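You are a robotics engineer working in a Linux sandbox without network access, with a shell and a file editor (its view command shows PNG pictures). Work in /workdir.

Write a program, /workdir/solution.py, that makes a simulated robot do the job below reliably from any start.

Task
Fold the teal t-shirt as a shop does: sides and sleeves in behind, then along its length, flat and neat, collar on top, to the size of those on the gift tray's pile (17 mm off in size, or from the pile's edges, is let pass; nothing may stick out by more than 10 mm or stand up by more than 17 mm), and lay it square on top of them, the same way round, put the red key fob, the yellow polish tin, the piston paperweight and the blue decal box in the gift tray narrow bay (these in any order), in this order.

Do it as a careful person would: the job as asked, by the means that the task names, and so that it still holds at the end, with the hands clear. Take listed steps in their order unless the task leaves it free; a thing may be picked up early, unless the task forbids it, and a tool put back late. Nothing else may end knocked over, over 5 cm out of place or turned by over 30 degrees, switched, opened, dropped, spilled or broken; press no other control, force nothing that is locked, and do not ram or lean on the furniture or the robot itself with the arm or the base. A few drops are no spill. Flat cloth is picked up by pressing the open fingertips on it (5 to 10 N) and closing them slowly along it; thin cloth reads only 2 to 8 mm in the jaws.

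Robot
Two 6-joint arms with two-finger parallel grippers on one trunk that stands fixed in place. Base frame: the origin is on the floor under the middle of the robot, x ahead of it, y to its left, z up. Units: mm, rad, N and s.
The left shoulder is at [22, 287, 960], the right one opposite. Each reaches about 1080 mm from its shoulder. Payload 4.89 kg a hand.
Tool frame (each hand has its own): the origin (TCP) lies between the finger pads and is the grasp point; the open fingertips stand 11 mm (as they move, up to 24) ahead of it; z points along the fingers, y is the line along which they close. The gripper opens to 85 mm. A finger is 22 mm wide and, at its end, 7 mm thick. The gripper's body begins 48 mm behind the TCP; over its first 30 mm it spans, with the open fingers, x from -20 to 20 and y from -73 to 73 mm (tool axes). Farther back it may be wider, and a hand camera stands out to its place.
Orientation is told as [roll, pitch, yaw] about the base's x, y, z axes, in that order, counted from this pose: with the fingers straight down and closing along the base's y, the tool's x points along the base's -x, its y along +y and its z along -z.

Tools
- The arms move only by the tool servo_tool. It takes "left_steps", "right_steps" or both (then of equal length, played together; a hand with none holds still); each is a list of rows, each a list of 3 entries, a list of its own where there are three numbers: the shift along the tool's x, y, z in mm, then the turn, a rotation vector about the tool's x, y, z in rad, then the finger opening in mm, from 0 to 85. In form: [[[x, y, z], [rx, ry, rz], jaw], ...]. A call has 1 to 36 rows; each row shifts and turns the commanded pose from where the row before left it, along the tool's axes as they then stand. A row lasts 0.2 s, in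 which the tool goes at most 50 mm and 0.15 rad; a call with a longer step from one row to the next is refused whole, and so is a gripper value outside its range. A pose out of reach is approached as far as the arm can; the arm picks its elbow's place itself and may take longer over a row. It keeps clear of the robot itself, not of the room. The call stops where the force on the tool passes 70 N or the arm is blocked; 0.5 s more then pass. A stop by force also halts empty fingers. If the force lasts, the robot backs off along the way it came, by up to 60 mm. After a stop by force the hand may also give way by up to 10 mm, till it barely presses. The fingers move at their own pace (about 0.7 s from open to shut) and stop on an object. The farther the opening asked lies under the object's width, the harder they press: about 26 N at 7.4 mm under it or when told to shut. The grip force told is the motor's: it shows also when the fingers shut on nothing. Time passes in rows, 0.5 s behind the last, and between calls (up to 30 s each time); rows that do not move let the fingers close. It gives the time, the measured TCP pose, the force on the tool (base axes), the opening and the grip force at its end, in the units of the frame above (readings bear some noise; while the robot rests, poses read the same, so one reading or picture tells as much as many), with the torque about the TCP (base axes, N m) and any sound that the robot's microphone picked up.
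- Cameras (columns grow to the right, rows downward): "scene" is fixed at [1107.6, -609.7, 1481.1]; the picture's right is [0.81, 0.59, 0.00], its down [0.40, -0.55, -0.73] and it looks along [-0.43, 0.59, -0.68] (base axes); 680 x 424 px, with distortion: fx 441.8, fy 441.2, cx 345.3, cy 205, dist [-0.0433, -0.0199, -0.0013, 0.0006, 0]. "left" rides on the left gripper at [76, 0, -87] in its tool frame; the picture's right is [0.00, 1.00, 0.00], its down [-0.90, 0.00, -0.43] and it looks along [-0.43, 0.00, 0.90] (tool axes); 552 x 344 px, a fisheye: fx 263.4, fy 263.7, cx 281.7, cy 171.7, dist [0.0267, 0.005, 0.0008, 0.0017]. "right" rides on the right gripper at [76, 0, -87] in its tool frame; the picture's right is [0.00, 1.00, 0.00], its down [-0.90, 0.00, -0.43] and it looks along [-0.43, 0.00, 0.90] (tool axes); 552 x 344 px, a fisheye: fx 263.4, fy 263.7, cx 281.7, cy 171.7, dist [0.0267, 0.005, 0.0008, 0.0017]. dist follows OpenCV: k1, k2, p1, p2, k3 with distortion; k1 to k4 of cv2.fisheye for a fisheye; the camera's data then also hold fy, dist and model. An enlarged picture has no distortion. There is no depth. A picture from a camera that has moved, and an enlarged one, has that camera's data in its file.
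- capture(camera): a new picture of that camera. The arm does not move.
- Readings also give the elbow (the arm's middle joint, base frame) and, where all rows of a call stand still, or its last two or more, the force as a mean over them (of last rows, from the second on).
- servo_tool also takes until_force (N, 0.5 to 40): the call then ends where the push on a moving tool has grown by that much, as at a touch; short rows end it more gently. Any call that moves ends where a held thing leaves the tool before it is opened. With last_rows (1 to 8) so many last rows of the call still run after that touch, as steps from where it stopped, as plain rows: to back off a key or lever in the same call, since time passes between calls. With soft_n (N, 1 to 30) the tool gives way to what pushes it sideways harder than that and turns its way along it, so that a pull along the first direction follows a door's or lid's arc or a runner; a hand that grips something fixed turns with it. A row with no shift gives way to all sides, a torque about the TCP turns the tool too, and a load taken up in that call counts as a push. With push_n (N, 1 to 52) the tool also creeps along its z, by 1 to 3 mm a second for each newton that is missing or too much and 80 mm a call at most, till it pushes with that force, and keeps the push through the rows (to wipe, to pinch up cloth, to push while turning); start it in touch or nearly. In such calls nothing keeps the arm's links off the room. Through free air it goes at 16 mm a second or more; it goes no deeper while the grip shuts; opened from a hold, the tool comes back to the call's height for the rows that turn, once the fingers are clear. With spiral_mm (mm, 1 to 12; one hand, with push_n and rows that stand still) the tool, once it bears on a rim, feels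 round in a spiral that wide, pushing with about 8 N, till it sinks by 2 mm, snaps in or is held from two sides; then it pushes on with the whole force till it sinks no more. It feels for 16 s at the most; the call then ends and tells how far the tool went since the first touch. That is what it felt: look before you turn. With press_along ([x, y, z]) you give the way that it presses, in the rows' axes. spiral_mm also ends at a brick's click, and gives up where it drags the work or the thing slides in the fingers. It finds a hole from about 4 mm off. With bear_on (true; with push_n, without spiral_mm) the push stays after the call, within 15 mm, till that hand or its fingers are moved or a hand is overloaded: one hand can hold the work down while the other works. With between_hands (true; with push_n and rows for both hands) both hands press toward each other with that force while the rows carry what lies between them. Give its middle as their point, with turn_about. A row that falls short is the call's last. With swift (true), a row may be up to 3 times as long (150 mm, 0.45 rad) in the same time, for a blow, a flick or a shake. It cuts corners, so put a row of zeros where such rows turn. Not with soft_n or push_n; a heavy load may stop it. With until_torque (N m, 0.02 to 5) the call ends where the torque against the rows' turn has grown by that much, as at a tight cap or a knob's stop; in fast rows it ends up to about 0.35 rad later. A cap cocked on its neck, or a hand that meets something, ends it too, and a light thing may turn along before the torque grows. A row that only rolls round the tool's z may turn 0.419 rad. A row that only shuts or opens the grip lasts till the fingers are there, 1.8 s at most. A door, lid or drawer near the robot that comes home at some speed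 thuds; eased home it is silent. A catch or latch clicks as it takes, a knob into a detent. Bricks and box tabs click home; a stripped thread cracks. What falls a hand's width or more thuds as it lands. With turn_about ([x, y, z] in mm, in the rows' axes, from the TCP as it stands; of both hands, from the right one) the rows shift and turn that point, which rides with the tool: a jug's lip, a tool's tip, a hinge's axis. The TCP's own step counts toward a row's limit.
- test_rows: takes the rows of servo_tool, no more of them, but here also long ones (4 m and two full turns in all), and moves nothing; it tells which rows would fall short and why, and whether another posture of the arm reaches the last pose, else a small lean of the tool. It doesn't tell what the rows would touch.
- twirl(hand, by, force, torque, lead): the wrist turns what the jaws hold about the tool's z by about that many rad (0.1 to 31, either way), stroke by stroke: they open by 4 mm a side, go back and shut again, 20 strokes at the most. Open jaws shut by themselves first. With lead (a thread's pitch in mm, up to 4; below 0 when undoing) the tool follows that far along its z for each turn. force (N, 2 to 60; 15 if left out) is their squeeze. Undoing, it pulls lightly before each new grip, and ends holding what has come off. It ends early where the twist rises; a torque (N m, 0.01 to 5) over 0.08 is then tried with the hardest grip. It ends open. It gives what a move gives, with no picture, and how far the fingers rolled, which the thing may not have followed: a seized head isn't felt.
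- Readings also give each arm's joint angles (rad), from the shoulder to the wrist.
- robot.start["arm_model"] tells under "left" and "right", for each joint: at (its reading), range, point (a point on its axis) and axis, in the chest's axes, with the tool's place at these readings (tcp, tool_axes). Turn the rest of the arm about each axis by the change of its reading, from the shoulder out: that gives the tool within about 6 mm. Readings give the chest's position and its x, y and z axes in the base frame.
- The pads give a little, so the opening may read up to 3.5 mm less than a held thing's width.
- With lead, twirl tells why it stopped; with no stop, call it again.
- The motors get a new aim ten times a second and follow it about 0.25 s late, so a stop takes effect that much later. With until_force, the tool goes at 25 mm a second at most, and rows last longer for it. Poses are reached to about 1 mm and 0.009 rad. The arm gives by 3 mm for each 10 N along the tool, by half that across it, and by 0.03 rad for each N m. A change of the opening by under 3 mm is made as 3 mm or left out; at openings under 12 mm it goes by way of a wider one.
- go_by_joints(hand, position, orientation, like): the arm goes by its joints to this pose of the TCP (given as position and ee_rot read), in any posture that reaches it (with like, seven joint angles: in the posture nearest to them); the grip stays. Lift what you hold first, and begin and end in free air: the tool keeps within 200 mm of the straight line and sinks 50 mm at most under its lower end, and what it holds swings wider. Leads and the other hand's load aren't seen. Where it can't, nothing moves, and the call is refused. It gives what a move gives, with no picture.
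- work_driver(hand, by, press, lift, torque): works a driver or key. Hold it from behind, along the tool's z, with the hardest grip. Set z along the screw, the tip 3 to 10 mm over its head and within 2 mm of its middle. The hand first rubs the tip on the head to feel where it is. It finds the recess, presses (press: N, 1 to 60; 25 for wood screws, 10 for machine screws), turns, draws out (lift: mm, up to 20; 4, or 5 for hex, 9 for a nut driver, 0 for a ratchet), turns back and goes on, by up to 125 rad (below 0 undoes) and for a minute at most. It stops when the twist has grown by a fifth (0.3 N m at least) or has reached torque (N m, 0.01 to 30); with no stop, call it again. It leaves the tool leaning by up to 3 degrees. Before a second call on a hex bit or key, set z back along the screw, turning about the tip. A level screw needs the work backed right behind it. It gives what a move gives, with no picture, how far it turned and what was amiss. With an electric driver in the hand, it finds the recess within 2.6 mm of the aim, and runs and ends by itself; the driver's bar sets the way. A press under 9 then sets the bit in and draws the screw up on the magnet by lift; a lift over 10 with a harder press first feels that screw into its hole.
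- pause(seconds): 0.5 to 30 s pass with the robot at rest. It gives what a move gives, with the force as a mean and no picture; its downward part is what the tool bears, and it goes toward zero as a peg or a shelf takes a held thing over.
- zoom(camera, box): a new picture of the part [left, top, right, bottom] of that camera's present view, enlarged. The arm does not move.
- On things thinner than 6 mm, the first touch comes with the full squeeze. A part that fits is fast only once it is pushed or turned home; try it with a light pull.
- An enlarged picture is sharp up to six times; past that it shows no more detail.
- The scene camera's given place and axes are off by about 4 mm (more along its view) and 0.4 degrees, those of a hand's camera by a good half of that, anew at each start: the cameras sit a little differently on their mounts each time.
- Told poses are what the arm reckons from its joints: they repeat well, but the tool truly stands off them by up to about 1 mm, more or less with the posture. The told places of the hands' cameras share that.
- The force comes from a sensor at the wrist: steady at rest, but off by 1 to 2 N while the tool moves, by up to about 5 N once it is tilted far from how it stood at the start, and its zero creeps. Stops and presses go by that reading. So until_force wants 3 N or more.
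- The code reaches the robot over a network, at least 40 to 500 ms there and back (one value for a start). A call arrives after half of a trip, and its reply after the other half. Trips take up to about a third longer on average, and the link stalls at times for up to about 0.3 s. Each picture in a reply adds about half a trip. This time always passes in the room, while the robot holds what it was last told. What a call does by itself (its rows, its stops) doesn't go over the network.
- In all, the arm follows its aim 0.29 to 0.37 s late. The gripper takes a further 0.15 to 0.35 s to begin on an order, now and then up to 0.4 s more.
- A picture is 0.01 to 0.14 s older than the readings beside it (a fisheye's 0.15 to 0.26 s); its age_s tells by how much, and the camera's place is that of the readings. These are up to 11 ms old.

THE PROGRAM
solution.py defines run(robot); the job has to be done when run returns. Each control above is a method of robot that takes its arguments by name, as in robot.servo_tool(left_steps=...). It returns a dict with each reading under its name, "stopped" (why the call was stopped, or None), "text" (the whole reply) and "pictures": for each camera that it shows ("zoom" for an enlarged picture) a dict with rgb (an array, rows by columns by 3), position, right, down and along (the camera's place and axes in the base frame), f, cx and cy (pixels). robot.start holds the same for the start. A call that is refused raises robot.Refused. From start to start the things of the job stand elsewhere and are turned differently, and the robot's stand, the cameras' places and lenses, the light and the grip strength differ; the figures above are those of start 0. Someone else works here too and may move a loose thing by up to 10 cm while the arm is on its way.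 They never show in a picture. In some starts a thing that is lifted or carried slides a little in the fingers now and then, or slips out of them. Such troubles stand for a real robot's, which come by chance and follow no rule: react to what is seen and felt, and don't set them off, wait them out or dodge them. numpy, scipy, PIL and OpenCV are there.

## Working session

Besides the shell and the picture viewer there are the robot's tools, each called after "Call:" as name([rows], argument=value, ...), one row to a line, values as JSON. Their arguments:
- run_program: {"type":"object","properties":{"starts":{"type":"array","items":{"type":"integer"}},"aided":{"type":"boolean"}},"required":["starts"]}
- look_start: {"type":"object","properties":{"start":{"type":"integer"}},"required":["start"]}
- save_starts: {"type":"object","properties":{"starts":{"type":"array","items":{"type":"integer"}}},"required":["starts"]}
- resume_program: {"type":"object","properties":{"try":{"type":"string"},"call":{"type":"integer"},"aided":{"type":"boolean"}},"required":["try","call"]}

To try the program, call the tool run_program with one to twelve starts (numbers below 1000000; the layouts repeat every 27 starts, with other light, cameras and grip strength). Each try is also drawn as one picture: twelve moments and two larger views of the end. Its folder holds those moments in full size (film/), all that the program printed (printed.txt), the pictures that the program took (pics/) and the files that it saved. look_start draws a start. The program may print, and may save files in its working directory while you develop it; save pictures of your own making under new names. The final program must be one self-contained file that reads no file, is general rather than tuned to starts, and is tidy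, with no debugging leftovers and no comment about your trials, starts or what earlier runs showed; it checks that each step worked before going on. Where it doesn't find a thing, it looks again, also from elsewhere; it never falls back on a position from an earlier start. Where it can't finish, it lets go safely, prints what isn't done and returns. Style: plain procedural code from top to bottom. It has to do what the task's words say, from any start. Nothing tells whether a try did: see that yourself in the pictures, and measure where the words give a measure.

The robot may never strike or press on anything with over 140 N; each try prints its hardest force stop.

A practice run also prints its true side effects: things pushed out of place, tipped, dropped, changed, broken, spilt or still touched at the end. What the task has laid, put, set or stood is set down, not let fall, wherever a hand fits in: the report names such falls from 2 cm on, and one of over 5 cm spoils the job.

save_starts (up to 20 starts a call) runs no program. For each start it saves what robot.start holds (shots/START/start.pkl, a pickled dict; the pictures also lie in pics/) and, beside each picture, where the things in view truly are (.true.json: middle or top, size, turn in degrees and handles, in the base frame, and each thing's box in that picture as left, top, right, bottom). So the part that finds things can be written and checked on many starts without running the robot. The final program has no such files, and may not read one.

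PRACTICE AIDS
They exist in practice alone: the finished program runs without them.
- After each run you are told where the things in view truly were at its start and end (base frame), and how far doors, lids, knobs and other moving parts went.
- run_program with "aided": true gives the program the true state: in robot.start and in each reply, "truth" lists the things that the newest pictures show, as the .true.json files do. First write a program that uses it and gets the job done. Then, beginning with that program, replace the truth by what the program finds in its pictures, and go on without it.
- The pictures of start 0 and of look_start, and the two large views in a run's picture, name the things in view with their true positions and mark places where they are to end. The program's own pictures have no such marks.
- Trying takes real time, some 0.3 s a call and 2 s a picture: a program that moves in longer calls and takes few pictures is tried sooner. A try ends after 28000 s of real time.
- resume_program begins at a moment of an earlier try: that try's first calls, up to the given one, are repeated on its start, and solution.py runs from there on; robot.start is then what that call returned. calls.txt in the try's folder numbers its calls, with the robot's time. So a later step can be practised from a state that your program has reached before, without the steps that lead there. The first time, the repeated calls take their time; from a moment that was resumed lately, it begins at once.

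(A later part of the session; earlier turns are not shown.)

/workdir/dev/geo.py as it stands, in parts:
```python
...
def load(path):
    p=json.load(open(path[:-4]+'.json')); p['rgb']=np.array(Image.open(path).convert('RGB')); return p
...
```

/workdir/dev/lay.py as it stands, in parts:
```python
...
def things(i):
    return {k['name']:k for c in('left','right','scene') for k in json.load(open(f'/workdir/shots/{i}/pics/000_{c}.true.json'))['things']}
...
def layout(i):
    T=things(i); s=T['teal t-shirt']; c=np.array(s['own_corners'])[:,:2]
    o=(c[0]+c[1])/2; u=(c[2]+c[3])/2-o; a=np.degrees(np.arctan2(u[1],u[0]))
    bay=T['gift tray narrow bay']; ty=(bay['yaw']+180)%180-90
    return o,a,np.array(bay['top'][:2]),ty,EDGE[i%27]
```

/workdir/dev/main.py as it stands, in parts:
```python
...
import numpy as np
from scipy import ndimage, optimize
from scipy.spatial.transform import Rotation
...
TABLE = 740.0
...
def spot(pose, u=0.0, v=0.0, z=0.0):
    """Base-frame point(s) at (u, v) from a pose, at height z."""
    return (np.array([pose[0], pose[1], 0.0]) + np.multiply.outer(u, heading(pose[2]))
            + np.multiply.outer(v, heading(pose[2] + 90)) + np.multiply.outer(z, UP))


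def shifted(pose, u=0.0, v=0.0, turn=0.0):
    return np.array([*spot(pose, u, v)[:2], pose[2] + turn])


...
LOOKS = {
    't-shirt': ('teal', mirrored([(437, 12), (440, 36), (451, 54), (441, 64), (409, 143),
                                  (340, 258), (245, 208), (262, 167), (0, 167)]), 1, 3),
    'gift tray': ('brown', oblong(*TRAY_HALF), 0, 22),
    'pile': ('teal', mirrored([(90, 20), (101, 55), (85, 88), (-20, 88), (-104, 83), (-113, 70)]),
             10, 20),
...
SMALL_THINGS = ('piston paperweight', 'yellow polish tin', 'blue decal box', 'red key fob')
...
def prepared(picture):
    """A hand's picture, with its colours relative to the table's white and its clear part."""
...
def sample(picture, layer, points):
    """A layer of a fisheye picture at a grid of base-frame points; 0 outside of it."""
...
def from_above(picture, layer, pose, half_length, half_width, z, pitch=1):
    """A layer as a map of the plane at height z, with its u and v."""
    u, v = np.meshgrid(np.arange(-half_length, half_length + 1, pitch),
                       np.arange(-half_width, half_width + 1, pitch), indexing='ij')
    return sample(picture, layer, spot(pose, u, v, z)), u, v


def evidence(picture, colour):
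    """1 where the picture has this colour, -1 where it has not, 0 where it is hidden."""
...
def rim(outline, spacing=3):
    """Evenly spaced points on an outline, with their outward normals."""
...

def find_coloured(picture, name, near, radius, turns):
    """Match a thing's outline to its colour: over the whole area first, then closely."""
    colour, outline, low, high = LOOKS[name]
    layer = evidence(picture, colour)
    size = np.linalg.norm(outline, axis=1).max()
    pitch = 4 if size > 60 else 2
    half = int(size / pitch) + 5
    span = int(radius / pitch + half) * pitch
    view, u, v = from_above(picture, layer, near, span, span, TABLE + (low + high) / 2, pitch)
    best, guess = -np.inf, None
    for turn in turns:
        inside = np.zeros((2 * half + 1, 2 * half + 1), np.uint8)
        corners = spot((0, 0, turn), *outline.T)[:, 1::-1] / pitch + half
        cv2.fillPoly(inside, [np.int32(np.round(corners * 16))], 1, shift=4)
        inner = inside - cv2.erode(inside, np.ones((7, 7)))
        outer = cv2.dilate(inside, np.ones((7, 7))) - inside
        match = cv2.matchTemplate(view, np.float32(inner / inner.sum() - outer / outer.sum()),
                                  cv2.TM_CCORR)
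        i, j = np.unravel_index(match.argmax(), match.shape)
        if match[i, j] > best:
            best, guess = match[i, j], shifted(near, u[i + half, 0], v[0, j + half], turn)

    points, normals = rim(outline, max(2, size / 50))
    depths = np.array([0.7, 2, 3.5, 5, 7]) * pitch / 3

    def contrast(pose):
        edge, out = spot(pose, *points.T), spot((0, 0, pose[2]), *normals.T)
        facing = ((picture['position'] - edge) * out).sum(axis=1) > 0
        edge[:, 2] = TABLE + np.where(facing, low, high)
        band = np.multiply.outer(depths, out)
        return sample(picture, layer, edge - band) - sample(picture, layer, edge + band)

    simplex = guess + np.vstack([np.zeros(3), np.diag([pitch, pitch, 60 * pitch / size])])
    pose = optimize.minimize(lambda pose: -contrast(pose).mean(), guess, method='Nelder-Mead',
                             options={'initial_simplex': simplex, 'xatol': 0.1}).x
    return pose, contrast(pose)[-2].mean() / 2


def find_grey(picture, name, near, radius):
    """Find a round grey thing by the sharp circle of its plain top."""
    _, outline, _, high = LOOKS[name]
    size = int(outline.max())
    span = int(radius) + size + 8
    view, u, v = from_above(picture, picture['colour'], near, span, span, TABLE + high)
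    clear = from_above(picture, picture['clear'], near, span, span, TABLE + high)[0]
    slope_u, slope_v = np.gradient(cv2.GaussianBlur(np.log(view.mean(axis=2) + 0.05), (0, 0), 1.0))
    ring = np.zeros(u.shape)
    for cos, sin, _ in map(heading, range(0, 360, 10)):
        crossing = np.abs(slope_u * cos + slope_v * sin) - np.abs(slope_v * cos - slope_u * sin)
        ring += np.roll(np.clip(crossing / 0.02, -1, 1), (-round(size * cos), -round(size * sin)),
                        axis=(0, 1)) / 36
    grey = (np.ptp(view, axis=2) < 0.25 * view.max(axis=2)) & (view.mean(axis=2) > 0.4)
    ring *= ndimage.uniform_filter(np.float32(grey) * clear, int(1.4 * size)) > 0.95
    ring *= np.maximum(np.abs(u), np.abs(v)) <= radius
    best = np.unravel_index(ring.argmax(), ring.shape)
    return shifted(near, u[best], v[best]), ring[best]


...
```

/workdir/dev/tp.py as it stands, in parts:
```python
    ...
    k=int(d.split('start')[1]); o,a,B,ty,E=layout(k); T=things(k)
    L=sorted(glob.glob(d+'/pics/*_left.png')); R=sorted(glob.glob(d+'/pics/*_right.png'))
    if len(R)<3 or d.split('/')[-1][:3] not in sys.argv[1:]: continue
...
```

View /workdir/dev/o.png

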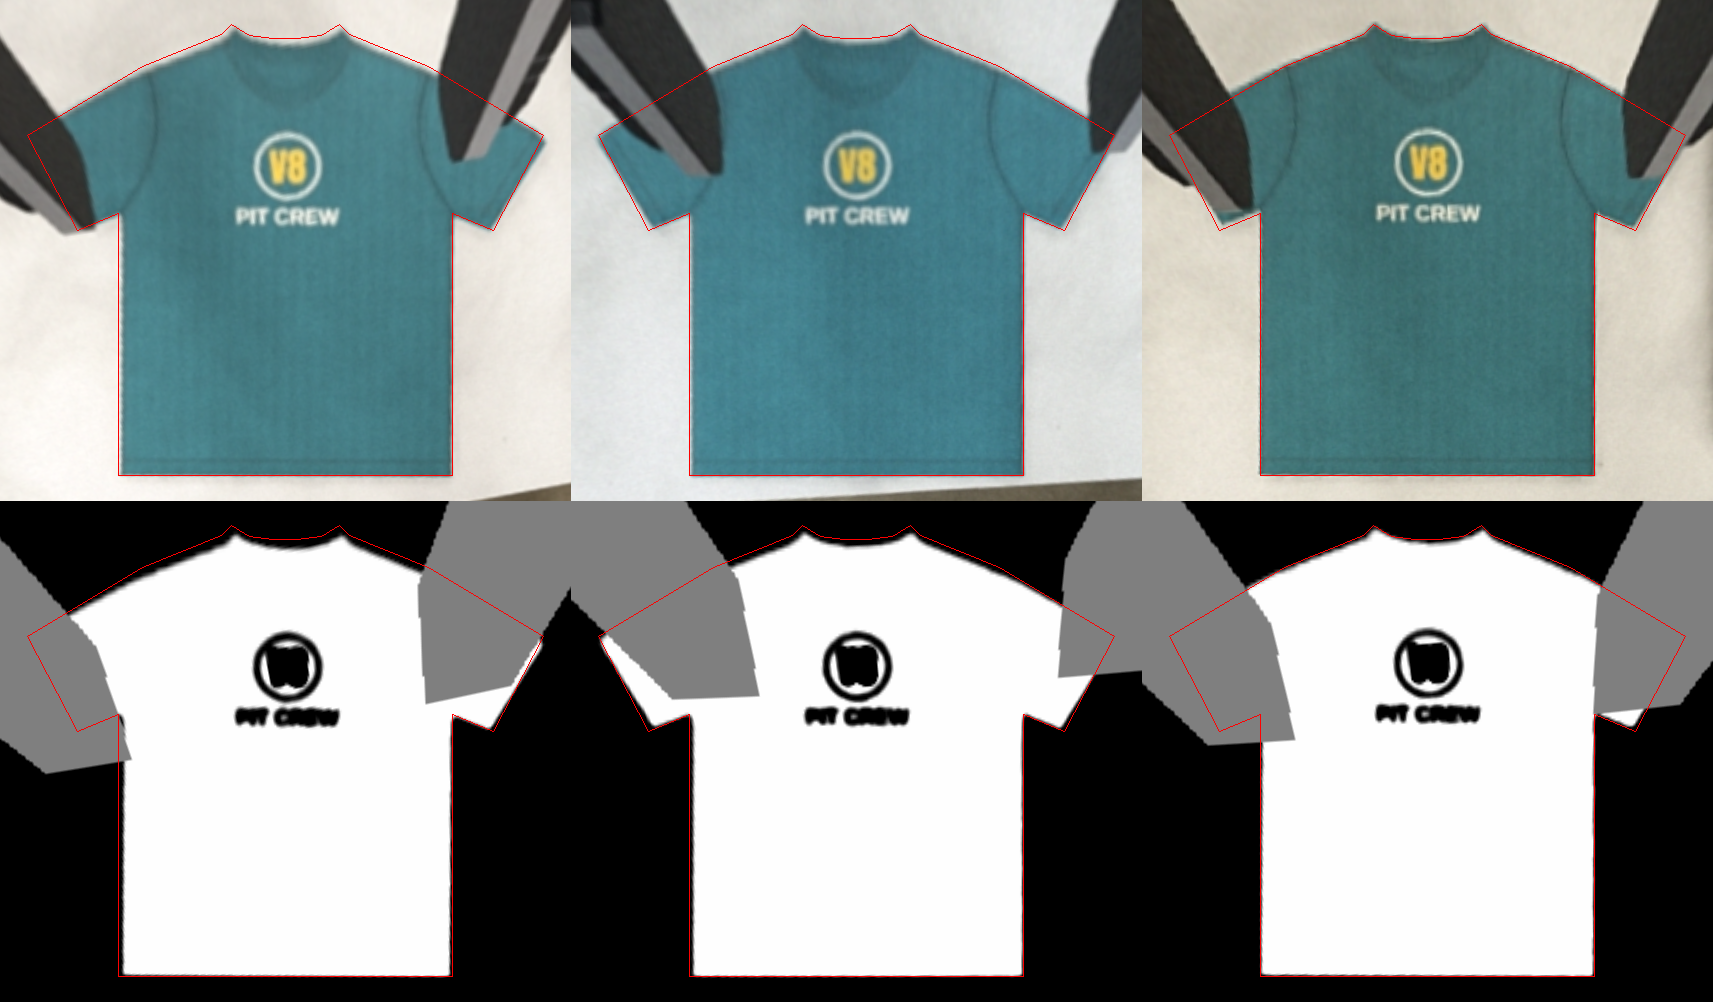

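```bash
cd /workdir/dev; python3 - <<'EOF'
s=open('main.py').read()
a=s.index('def find_coloured'); b=s.index('def find_grey')
new='''def find_coloured(picture, name, near, radius, turns):
    """Match a thing's outline to its colour; gives its pose and the share of its rim that fits."""
    colour, outline, low, high = LOOKS[name]
    layer = evidence(picture, colour)
    size = np.linalg.norm(outline, axis=1).max()
    pitch = 4 if size > 60 else 2
    half = int(size / pitch) + 5
    span = int(radius / pitch + half) * pitch
    view, u, v = from_above(picture, layer, near, span, span, TABLE + (low + high) / 2, pitch)
    best, pose = -np.inf, None
    for turn in turns:
        inside = np.zeros((2 * half + 1, 2 * half + 1), np.uint8)
        corners = spot((0, 0, turn), *outline.T)[:, 1::-1] / pitch + half
        cv2.fillPoly(inside, [np.int32(np.round(corners * 16))], 1, shift=4)
        inner = inside - cv2.erode(inside, np.ones((7, 7)))
        outer = cv2.dilate(inside, np.ones((7, 7))) - inside
        match = cv2.matchTemplate(view, np.float32(inner / inner.sum() - outer / outer.sum()),
                                  cv2.TM_CCORR)
        i, j = np.unravel_index(match.argmax(), match.shape)
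        if match[i, j] > best:
            best, pose = match[i, j], shifted(near, u[i + half, 0], v[0, j + half], turn)

    points, normals = rim(outline, max(2, size / 50))
    levers = points[:, 0] * normals[:, 1] - points[:, 1] * normals[:, 0]
    effects = np.column_stack([normals, levers / size, np.ones(len(points))])
    band = 3 * pitch
    for _ in range(5):
        edge, out = spot(pose, *points.T), spot((0, 0, pose[2]), *normals.T)
        facing = ((picture['position'] - edge) * out).sum(axis=1) > 0
        edge[:, 2] = TABLE + np.where(facing, low, high)
        across = edge + np.multiply.outer(np.linspace(-band, band, 15), out)
        values = sample(picture, layer, across)
        visible = sample(picture, picture['clear'], across).min(axis=0) > 0.9
        fits = visible & (values[0] > 0) & (values[-1] < 0)
        step = np.linalg.solve(effects[fits].T @ effects[fits] + np.eye(4),
                               effects[fits].T @ values[:, fits].mean(axis=0) * band)
        pose = shifted(pose, step[0], step[1], np.degrees(step[2] / size))
    return pose, fits.sum() / max(visible.sum(), 0.7 * len(points))


'''
s=s[:a]+new+s[b:]
s=s.replace("from scipy import ndimage, optimize","from scipy import ndimage")
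open('main.py','w').write(s)
EOF
python3 tp.py 013 016
cat > ovi.py <<'EOF'
import glob,sys
from geo import load,project; from lay import layout,things
from main import *
rows=[]
for d in sorted(glob.glob('../runs/013_start*'))[:12]:
    k=int(d.split('start')[1]); o,a,B,ty,E=layout(k); T=things(k)
    R=sorted(glob.glob(d+'/pics/*_right.png'))
    p=prepared(load(R[2])); col=[]
    for n in SMALL_THINGS:
        c=(*T[n]['centre'][:2],0)
        s,m=find_grey(p,n,c,30) if n[0]=='p' else find_coloured(p,n,c,30,np.arange(-90,90,10) if n[0]!='y' else [0])
        z=TABLE+LOOKS[n][3]
        u,v=np.meshgrid(np.arange(-48,48,.66),np.arange(-48,48,.66),indexing='ij')
        im=np.ascontiguousarray(sample(p,p['rgb'],spot(s,u,v,z)))
        cv2.polylines(im,[np.int32(np.round((LOOKS[n][1]+48)[:,::-1]/.66))],True,(0,255,0),1)
        im=np.ascontiguousarray(im[::-1,::-1]); cv2.putText(im,'%d %.2f'%(k,m),(2,12),0,.45,(0,0,0),1); col.append(im)
    rows.append(np.vstack(col))
cv2.imwrite('o.png',np.hstack(rows)[...,::-1])
EOF
python3 ovi.py
```

```text
013_start1 shirt [-1.1, -1.0, -0.0] 0.98 E 5 tray [3.8, -4.2, -0.3] 1.0 pile [4.8, -2.8, -0.3] 1.0 p 5.2 0.88 y 5.5 1.0 b 6.2 0.99 0 r 7.1 0.85 0 0.8
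013_start11 shirt [-3.8, -0.1, -0.2] 0.99 E 2 tray [0.3, 0.7, 0.2] 1.0 pile [0.4, 0.7, -0.6] 1.0 p 1.5 0.72 y 0.5 1.0 b 0.6 0.93 0 r 3.2 0.92 -1 0.7
013_start13 shirt [-4.6, 1.0, -0.2] 0.99 E 2 tray [0.6, -0.6, -0.2] 1.0 pile [0.1, 1.9, -0.1] 1.0 p 2.1 0.89 y 0.9 1.0 b 0.3 0.96 0 r 3.5 0.95 -1 0.7
013_start14 shirt [-4.0, -0.5, -0.1] 1.0 E 1 tray [4.8, 0.6, 0.1] 1.0 pile [5.4, 1.4, -0.8] 1.0 p 2.0 0.83 y 3.2 1.0 b 4.6 0.98 1 r 0.8 0.95 0 0.7
013_start2 shirt [-4.7, -1.9, -0.1] 0.99 E 2 tray [-2.6, -2.1, 0.2] 0.98 pile [-2.6, -0.3, 0.1] 0.99 p 3.4 0.68 y 3.1 1.0 b 3.8 0.97 0 r 7.0 0.94 0 0.7
013_start20 shirt [-3.9, -3.7, -0.1] 0.99 E 0 tray [-3.3, -4.4, 0.0] 1.0 pile [-3.9, -4.2, 0.3] 0.99 p 3.5 0.59 y 4.5 1.0 b 3.6 0.97 0 r 6.4 0.85 1 0.7
013_start27 shirt [-2.2, -1.2, 0.1] 0.97 E 2 tray [0.3, -1.1, 0.4] 1.0 pile [0.3, 0.0, 0.1] 1.0 p 1.8 0.64 y 2.2 1.0 b 2.5 0.99 0 r 3.3 0.87 1 0.7
013_start3 shirt [-2.9, -1.5, -0.2] 1.0 E 3 tray [0.6, 1.1, 0.1] 0.99 pile [-0.3, 2.8, 0.1] 0.99 p 2.3 0.54 y 2.1 1.0 b 1.0 0.94 -1 r 8.5 0.72 1 0.7
013_start5 shirt [-5.3, 2.3, -0.1] 0.97 E 3 tray [-5.3, -4.1, -0.0] 0.99 pile [-4.1, -2.7, -0.0] 1.0 p 7.6 0.91 y 7.4 1.0 b 6.9 0.98 0 r 11.0 0.93 0 0.7
013_start6 shirt [-3.3, -2.3, -0.1] 0.99 E 2 tray [-6.9, -6.3, -0.3] 0.98 pile [-7.5, -5.7, -1.9] 1.0 p 8.2 0.67 y 7.2 1.0 b 7.5 0.96 -1 r 103.3 0.0 81 0.7
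013_start7 shirt [-1.9, -2.6, 0.0] 0.99 E 3 tray [-8.5, -0.4, -0.3] 0.99 pile [-8.2, -0.4, -1.1] 0.99 p 8.8 0.81 y 6.5 1.0 b 7.9 0.96 -1 r 11.7 0.85 2 0.7
013_start8 shirt [-6.2, -3.1, -0.2] 0.95 E 1 tray [-1.8, -3.8, -0.4] 1.0 pile [-0.5, -3.3, -1.3] 1.0 p 6.2 0.82 y 3.2 1.0 b 4.0 0.94 -1 r 7.4 0.73 -1 0.7
016_start1 shirt [-1.1, -0.9, -0.0] 0.98 E 5 tray [3.8, -4.1, -0.3] 1.0 pile [4.7, -2.8, -0.3] 1.0 p 5.2 0.88 y 5.2 1.0 b 6.0 1.0 0 r 6.9 0.85 0 0.7
016_start11 shirt [-3.9, -0.5, -0.1] 0.99 E 2 tray [0.4, 0.9, 0.2] 1.0 pile [0.6, 0.8, -0.6] 1.0 p 0.6 0.72 y 0.9 1.0 b 1.2 0.93 0 r 2.6 0.92 -1 0.7
016_start14 shirt [-4.0, 0.2, -0.1] 1.0 E 1 tray [4.7, 0.9, 0.1] 1.0 pile [5.3, 1.7, -0.8] 1.0 p 2.0 0.83 y 3.0 1.0 b 4.5 0.98 1 r 0.9 0.94 0 0.7
016_start16 shirt [-0.5, 1.0, -0.3] 0.99 E 1 tray [-2.2, 4.7, -0.1] 1.0 pile [-1.3, 5.4, -0.8] 1.0 p 7.2 0.56 y 4.3 1.0 b 4.5 0.98 1 r 8.0 0.95 -1 0.7
016_start18 shirt [0.7, 2.7, 0.0] 1.0 E 4 tray [0.0, -1.5, -0.2] 1.0 pile [0.7, 0.1, -0.1] 1.0 p 1.7 0.73 y 1.3 1.0 b 0.5 0.94 0 r 3.7 0.89 -1 0.7
016_start19 shirt [1.3, 3.0, 0.1] 1.0 E 2 tray [0.0, -0.7, -0.2] 1.0 pile [0.5, 0.8, -0.1] 1.0 p 2.4 0.72 y 1.3 1.0 b 1.0 0.94 0 r 5.4 0.87 -2 0.7
016_start21 shirt [-3.1, -0.3, 0.1] 0.98 E 4 tray [-4.0, -1.1, 0.1] 0.98 pile [-4.2, -0.4, -0.4] 0.97 p 4.3 0.77 y 1.8 1.0 b 3.0 0.94 -1 r 4.2 0.85 0 0.7
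016_start23 shirt [-5.2, 2.8, -0.0] 0.99 E 0 tray [-3.5, -1.9, -0.5] 0.99 pile [-2.4, -1.1, -1.6] 1.0 p 4.7 0.93 y 3.7 1.0 b 4.6 0.96 -1 r 32.6 0.0 11 0.7
016_start24 shirt [-0.4, -2.1, 0.1] 0.99 E 4 tray [5.7, -0.6, 0.4] 1.0 pile [6.5, 0.6, -0.3] 1.0 p 4.4 0.89 y 5.4 1.0 b 5.8 0.98 1 r 10.7 0.87 -1 0.7
016_start26 shirt [-6.0, -0.2, 0.1] 0.99 E 0 tray [-0.8, -4.4, -0.2] 1.0 pile [0.5, -3.4, -0.7] 1.0 p 1.4 0.62 y 3.3 1.0 b 3.8 0.98 0 r 5.7 0.91 0 0.7
016_start5 shirt [-4.7, 4.0, -0.0] 0.97 E 3 tray [-5.4, -3.7, 0.0] 0.99 pile [-4.3, -2.3, 0.1] 1.0 p 7.4 0.91 y 7.5 1.0 b 7.0 0.99 0 r 11.2 0.93 0 0.7
016_start8 shirt [-6.2, -3.3, -0.1] 0.96 E 1 tray [-2.1, -3.9, -0.4] 1.0 pile [-0.5, -3.4, -1.3] 1.0 p 6.4 0.85 y 3.4 1.0 b 4.3 0.99 -1 r 7.8 0.71 -1 0.7
```

View /workdir/dev/o.png

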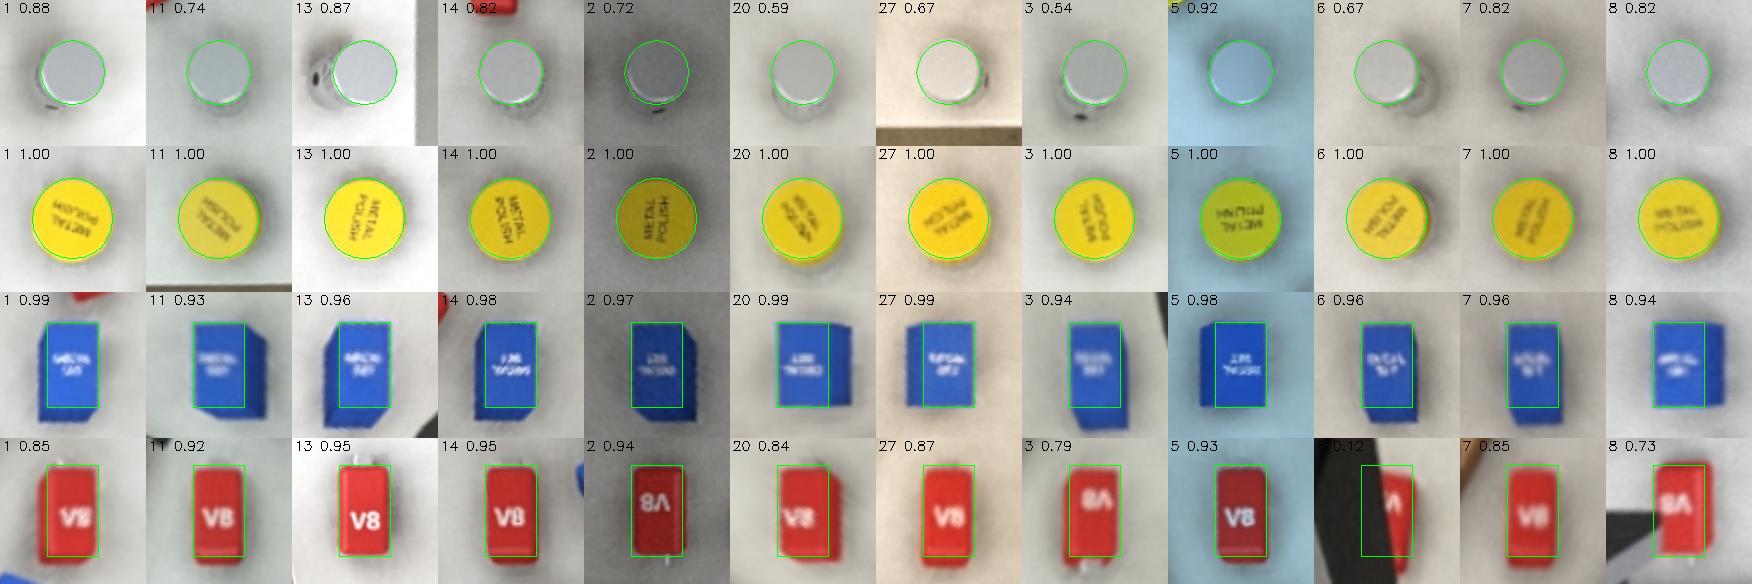

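```bash
cd /workdir/dev; cat > tc.py <<'EOF'
import glob,sys
from geo import load; from lay import layout,things
from main import *
for d in sorted(glob.glob('../runs/013_start*'))+sorted(glob.glob('../runs/016_start*')):
    k=int(d.split('start')[1]); o,a,B,ty,E=layout(k); T=things(k)
    R=sorted(glob.glob(d+'/pics/*_right.png')); out=[d[8:]]
    tt=shifted((*B,ty),155)
    for i in (0,1,2):
        p=prepared(load(R[i])); s,m=find_coloured(p,'gift tray',tt,30,[0]); out+=['tray',np.round(s-tt,1),round(m,1)]
        n='yellow polish tin'; c=np.array([*T[n]['centre'][:2],0]); s,m=find_coloured(p,n,c,30,[0]); out+=['tin',np.round((s-c)[:2],1) if m>.7 else '-','|']
    print(*out)
EOF
python3 tc.py
```

```text
013_start1 tray [ 5.1 -1.6 -0.3] 0.9 tin [ 4.5 -2.5] | tray [ 4.  -4.  -0.3] 1.0 tin [ 2.9 -5. ] | tray [ 4.8 -2.4 -0.3] 1.0 tin [ 4.2 -3.5] |
013_start11 tray [0.7 1.1 0.1] 1.0 tin [0.3 0.9] | tray [0.2 0.8 0.2] 1.0 tin [0.8 0.3] | tray [0.5 1.4 0.2] 0.8 tin [ 0.5 -0. ] |
013_start13 tray [-0.9 -0.5 -0. ] 0.8 tin [-0.4  0.5] | tray [ 0.5 -0.6 -0.2] 1.0 tin [-0.3  0.9] | tray [-0.9 -0.2 -0.1] 0.9 tin [-0.4  0.8] |
013_start14 tray [4.7 0.6 0.4] 0.9 tin [ 3.7 -0.2] | tray [4.8 0.3 0.1] 1.0 tin [ 3.1 -0.6] | tray [2.9 0.1 0.4] 0.9 tin [3.2 0.1] |
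013_start2 tray [-5.3 -4.8  0.2] 0.5 tin [-3.5 -1.7] | tray [-2.7 -2.   0.2] 1.0 tin [0.4 0.1] | tray [-4.6 -7.   0.1] 0.9 tin [-1.3 -2.8] |
013_start20 tray [-2.8 -5.8  0.1] 0.5 tin [-3.5 -4.1] | tray [-2.8 -4.6  0.1] 1.0 tin [-2.1 -3.5] | tray [-2.7 -5.5  0.1] 0.7 tin [-2.7 -3.6] |
013_start27 tray [-1.1 -1.9  0.4] 1.0 tin [ 1.1 -1.8] | tray [ 0.2 -1.2  0.4] 1.0 tin [ 2.3 -1.6] | tray [-1.4 -1.9  0.4] 0.8 tin [ 1.5 -1.6] |
013_start3 tray [2.2 0.6 0.1] 0.5 tin [0.5 1.2] | tray [0.6 1.1 0.1] 1.0 tin [2.2 2.3] | tray [ 1.9 -0.   0.1] 0.8 tin [2.  0.6] |
013_start5 tray [-7.6 -7.8 -0. ] 0.6 tin [-6.5 -4.4] | tray [-5.1 -4.3 -0. ] 1.0 tin [-3.8 -4.1] | tray [ -7.4 -10.3  -0.2] 1.0 tin [-4.5 -5.9] |
013_start6 tray [-11.   -8.5   0.1] 0.4 tin [-7.1 -3. ] | tray [-6.9 -6.3 -0.3] 1.0 tin [-1.5 -1.1] | tray [-10.2 -14.4  -0.3] 0.6 tin [-3.  -6.6] |
013_start7 tray [-6.9 -1.3 -0.3] 0.7 tin [-7.8  1.8] | tray [-8.5 -0.4 -0.3] 1.0 tin [-6.6  1.9] | tray [-7.9 -1.3 -0.2] 0.8 tin [-6.4  1.3] |
013_start8 tray [ 5.   2.9 -0.6] 0.3 tin - | tray [-1.8 -3.8 -0.4] 1.0 tin [-3.6 -3.7] | tray [-1.8 -1.7 -0.3] 0.7 tin [-2.8 -1.6] |
016_start1 tray [ 5.1 -1.6 -0.3] 0.9 tin [ 4.5 -2.5] | tray [ 4.  -3.9 -0.3] 1.0 tin [ 2.8 -5.1] | tray [ 5.  -1.9 -0.3] 1.0 tin [ 4.1 -3.2] |
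016_start11 tray [0.7 1.1 0.1] 1.0 tin [0.3 0.9] | tray [0.3 0.9 0.2] 1.0 tin [0.9 0.5] | tray [1.4 2.4 0.2] 0.8 tin [0.8 0.4] |
016_start14 tray [4.7 0.6 0.4] 0.9 tin [ 3.7 -0.2] | tray [4.7 0.6 0.1] 1.0 tin [ 3.2 -0.3] | tray [2.9 0.3 0.4] 0.9 tin [ 3.1 -0. ] |
016_start16 tray [-1.9  5.1 -0. ] 0.9 tin [-3.2  4.2] | tray [-2.7  4.4 -0.1] 1.0 tin [-3.3  4.8] | tray [-2.8  2.5 -0.1] 0.8 tin [-3.4  2.6] |
016_start18 tray [ 0.5 -2.5 -0.1] 0.8 tin [ 1.  -1.4] | tray [ 0.1 -1.5 -0.2] 1.0 tin [ 0.4 -0.9] | tray [ 0.7 -1.7 -0.1] 1.0 tin [ 1.2 -0.5] |
016_start19 tray [-1.2 -0.3 -0.2] 1.0 tin [-0.7  0. ] | tray [ 0.  -0.7 -0.2] 1.0 tin [-0.4 -0.3] | tray [-1.6 -2.2 -0.2] 1.0 tin [-0.8 -1. ] |
016_start21 tray [-3.4 -7.4  0.1] 0.7 tin [-0.9 -4. ] | tray [-4.  -1.1  0.1] 1.0 tin [0.1 3.9] | tray [-3.8 -5.9  0.3] 0.8 tin [-0.9 -1.6] |
016_start23 tray [-3.3 -1.5 -0.4] 0.8 tin [-3.7 -1. ] | tray [-3.6 -1.7 -0.5] 1.0 tin [-3.8 -0.3] | tray [-4.1 -3.4 -0.6] 0.7 tin [-3.3 -1.6] |
016_start24 tray [ 6.2 -1.1  0.5] 1.0 tin [ 5.2 -2.1] | tray [ 5.6 -1.   0.4] 1.0 tin [ 4.8 -1.6] | tray [ 5.4 -0.5  0.6] 0.9 tin [ 5.2 -1.4] |
016_start26 tray [-2.8 -4.1 -0.2] 1.0 tin [-1.1 -3.5] | tray [-0.8 -4.4 -0.2] 1.0 tin [-1.  -6.4] | tray [-3.5 -3.4 -0.2] 0.9 tin [-1.5 -2.9] |
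016_start5 tray [-7.6 -7.8 -0. ] 0.6 tin [-6.5 -4.4] | tray [-5.2 -3.9 -0. ] 1.0 tin [-3.6 -3.4] | tray [ -7.6 -10.5  -0.2] 1.0 tin [-4.6 -6. ] |
016_start8 tray [ 5.   2.9 -0.6] 0.3 tin - | tray [-2.1 -3.9 -0.4] 1.0 tin [-3.7 -3.7] | tray [-1.5 -1.6 -0.3] 0.7 tin [-2.9 -1.9] |
```

```bash
cd /workdir/dev; cat > to.py <<'EOF'
import glob,sys
from geo import load; from lay import layout,things
from main import *
acc={'t-shirt':[], 'pile':[], 'gift tray':[]}; seen=set()
for d in sorted(glob.glob('../runs/01[2-6]_start*')):
    k=int(d.split('start')[1]); o,a,B,ty,E=layout(k)
    L=sorted(glob.glob(d+'/pics/*_left.png')); R=sorted(glob.glob(d+'/pics/*_right.png'))
    if k in seen or len(R)<3: continue
    seen.add(k)
    for name,f,pose,band in (('t-shirt',L[1],(*o,a),18),('pile',R[1],shifted((*B,ty),198),16),('gift tray',R[1],shifted((*B,ty),155),16)):
        p=prepared(load(f)); colour,outline,low,high=LOOKS[name]
        points,normals=rim(outline,25 if name!='gift tray' else 100)
        edge,out=spot(pose,*points.T),spot((0,0,pose[2]),*normals.T)
        facing=((p['position']-edge)*out).sum(1)>0; edge[:,2]=TABLE+np.where(facing,low,high)
        ac=edge+np.multiply.outer(np.linspace(-band,band,61),out)
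        val=sample(p,evidence(p,colour),ac); ok=(sample(p,p['clear'],ac).min(0)>.9)&(val[0]>0)&(val[-1]<0)
        acc[name].append(np.where(ok,val.mean(0)*band,np.nan))
print(len(seen))
for name in acc:
    points,normals=rim(LOOKS[name][1],25 if name!='gift tray' else 100); A=np.array(acc[name]); print(name)
    print(*['(%d,%d):%.1f/%d'%(*p,np.nanmean(a) if np.isfinite(a).any() else 99,np.isfinite(a).sum()) for p,a in zip(points,A.T)])
T=things(1)
for n in T: print(n,{k:v for k,v in T[n].items() if k not in('box','name')})
EOF
python3 to.py
```

```text
20
t-shirt
(438,24):-6.9/20 (445,45):-6.2/19 (446,59):-7.5/19 (437,73):-7.9/19 (429,93):-8.0/16 (421,113):-7.4/14 (413,133):-7.6/13 (403,152):-5.8/13 (391,171):-2.9/10 (380,190):-3.1/4 (368,210):-3.6/4 (357,229):-2.0/6 (345,248):-2.8/8 (330,253):1.5/6 (311,243):0.1/6 (292,233):-1.7/8 (273,223):-3.1/9 (254,213):-4.4/10 (249,197):-2.5/11 (257,177):-1.6/10 (250,167):-2.5/11 (226,167):-2.4/13 (202,167):-3.2/17 (178,167):-3.1/19 (154,167):-3.2/19 (131,167):-3.1/20 (107,167):-3.0/20 (83,167):-3.0/20 (59,167):-2.8/20 (35,167):-2.8/20 (11,167):-2.9/20 (0,155):-0.6/20 (0,131):-0.5/20 (0,107):-0.6/20 (0,83):-0.6/20 (0,59):-0.5/20 (0,35):-0.5/20 (0,11):-0.4/20 (0,-11):-0.4/20 (0,-35):-0.4/20 (0,-59):-0.3/20 (0,-83):-0.3/20 (0,-107):-0.3/20 (0,-131):-0.3/20 (0,-155):-0.3/20 (11,-167):-2.4/20 (35,-167):-2.3/20 (59,-167):-2.2/20 (83,-167):-2.2/20 (107,-167):-2.1/20 (131,-167):-2.2/20 (154,-167):-2.2/20 (178,-167):-2.2/20 (202,-167):-2.2/18 (226,-167):-2.2/19 (250,-167):-2.0/17 (257,-177):-1.5/14 (249,-197):-2.5/13 (254,-213):-5.0/11 (273,-223):-3.1/8 (292,-233):-0.8/3 (311,-243):1.7/2 (330,-253):3.0/2 (345,-248):-3.5/5 (357,-229):-2.1/7 (368,-210):-2.3/7 (380,-190):-3.3/9 (391,-171):-4.0/13 (403,-152):-5.8/17 (413,-133):-7.1/19 (421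,-113):-6.8/19 (429,-93):-7.0/19 (437,-73):-7.4/20 (446,-59):-7.3/19 (445,-45):-7.3/20 (438,-24):-7.4/20 (437,0):-8.0/20
pile
(92,28):-2.0/17 (98,46):-2.0/17 (97,63):-6.7/16 (89,79):-4.4/13 (74,88):-0.1/9 (53,88):0.5/7 (32,88):-0.9/6 (11,88):-0.8/7 (-9,88):-0.6/12 (-30,87):-1.5/13 (-51,86):-2.0/15 (-72,84):-1.0/19 (-93,83):-2.5/19 (-108,76):-4.7/20 (-113,58):-5.6/20 (-113,35):-2.9/20 (-113,11):-1.3/20 (-113,-11):-0.9/20 (-113,-35):-1.7/20 (-113,-58):-3.3/20 (-108,-76):-2.6/20 (-93,-83):-1.4/20 (-72,-84):-1.1/20 (-51,-86):-2.5/19 (-30,-87):-2.8/19 (-9,-88):-2.5/19 (11,-88):-1.4/19 (32,-88):-0.8/19 (53,-88):-0.8/19 (74,-88):-1.6/20 (89,-79):-6.7/20 (97,-63):-9.0/18 (98,-46):-3.6/20 (92,-28):-2.6/20 (90,-10):-4.6/20 (90,10):-2.8/19
gift tray
(161,140):-1.6/3 (80,140):-0.6/2 (0,140):-2.6/13 (-80,140):-2.1/19 (-161,140):-1.8/20 (-202,93):-0.3/20 (-202,0):-0.3/20 (-202,-93):-0.1/20 (-161,-140):0.4/20 (-80,-140):0.4/20 (0,-140):0.6/17 (80,-140):-0.0/16 (161,-140):0.2/19 (202,-93):-2.5/20 (202,0):-2.9/20 (202,93):-2.4/16
teal t-shirt {'centre': [882.0, 374.0, 742.0], 'corners': [[947.0, 104.0, 743.0], [1042.0, 600.0, 743.0], [686.0, 581.0, 742.0], [623.0, 254.0, 742.0]], 'top_z': 748.0, 'own_corners': [[686.0, 581.0, 742.0], [623.0, 254.0, 742.0], [947.0, 104.0, 743.0], [1042.0, 600.0, 743.0]], 'lies_open': 1.0, 'neck': [1081.0, 335.0, 742.0]}
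red key fob {'centre': [912.0, -321.0, 748.0], 'size': [34.0, 68.0, 17.0], 'yaw': -43.0, 'tilt': 0, 'foot_top_z': [740.0, 757.0]}
gift tray narrow bay {'top': [691.0, -116.0, 744.0], 'size': [272.0, 86.0], 'yaw': -87.0}
yellow polish tin {'centre': [721.0, -355.0, 751.0], 'size': [53.0, 53.0, 22.0], 'yaw': 69.0, 'tilt': 0, 'foot_top_z': [740.0, 762.0]}
piston paperweight {'centre': [670.0, -445.0, 759.0], 'size': [42.0, 42.0, 39.0], 'yaw': -108.0, 'tilt': 0, 'foot_top_z': [740.0, 779.0]}
blue decal box {'centre': [828.0, -350.0, 750.0], 'size': [34.0, 56.0, 20.0], 'yaw': -64.0, 'tilt': 0, 'foot_top_z': [740.0, 760.0]}
```

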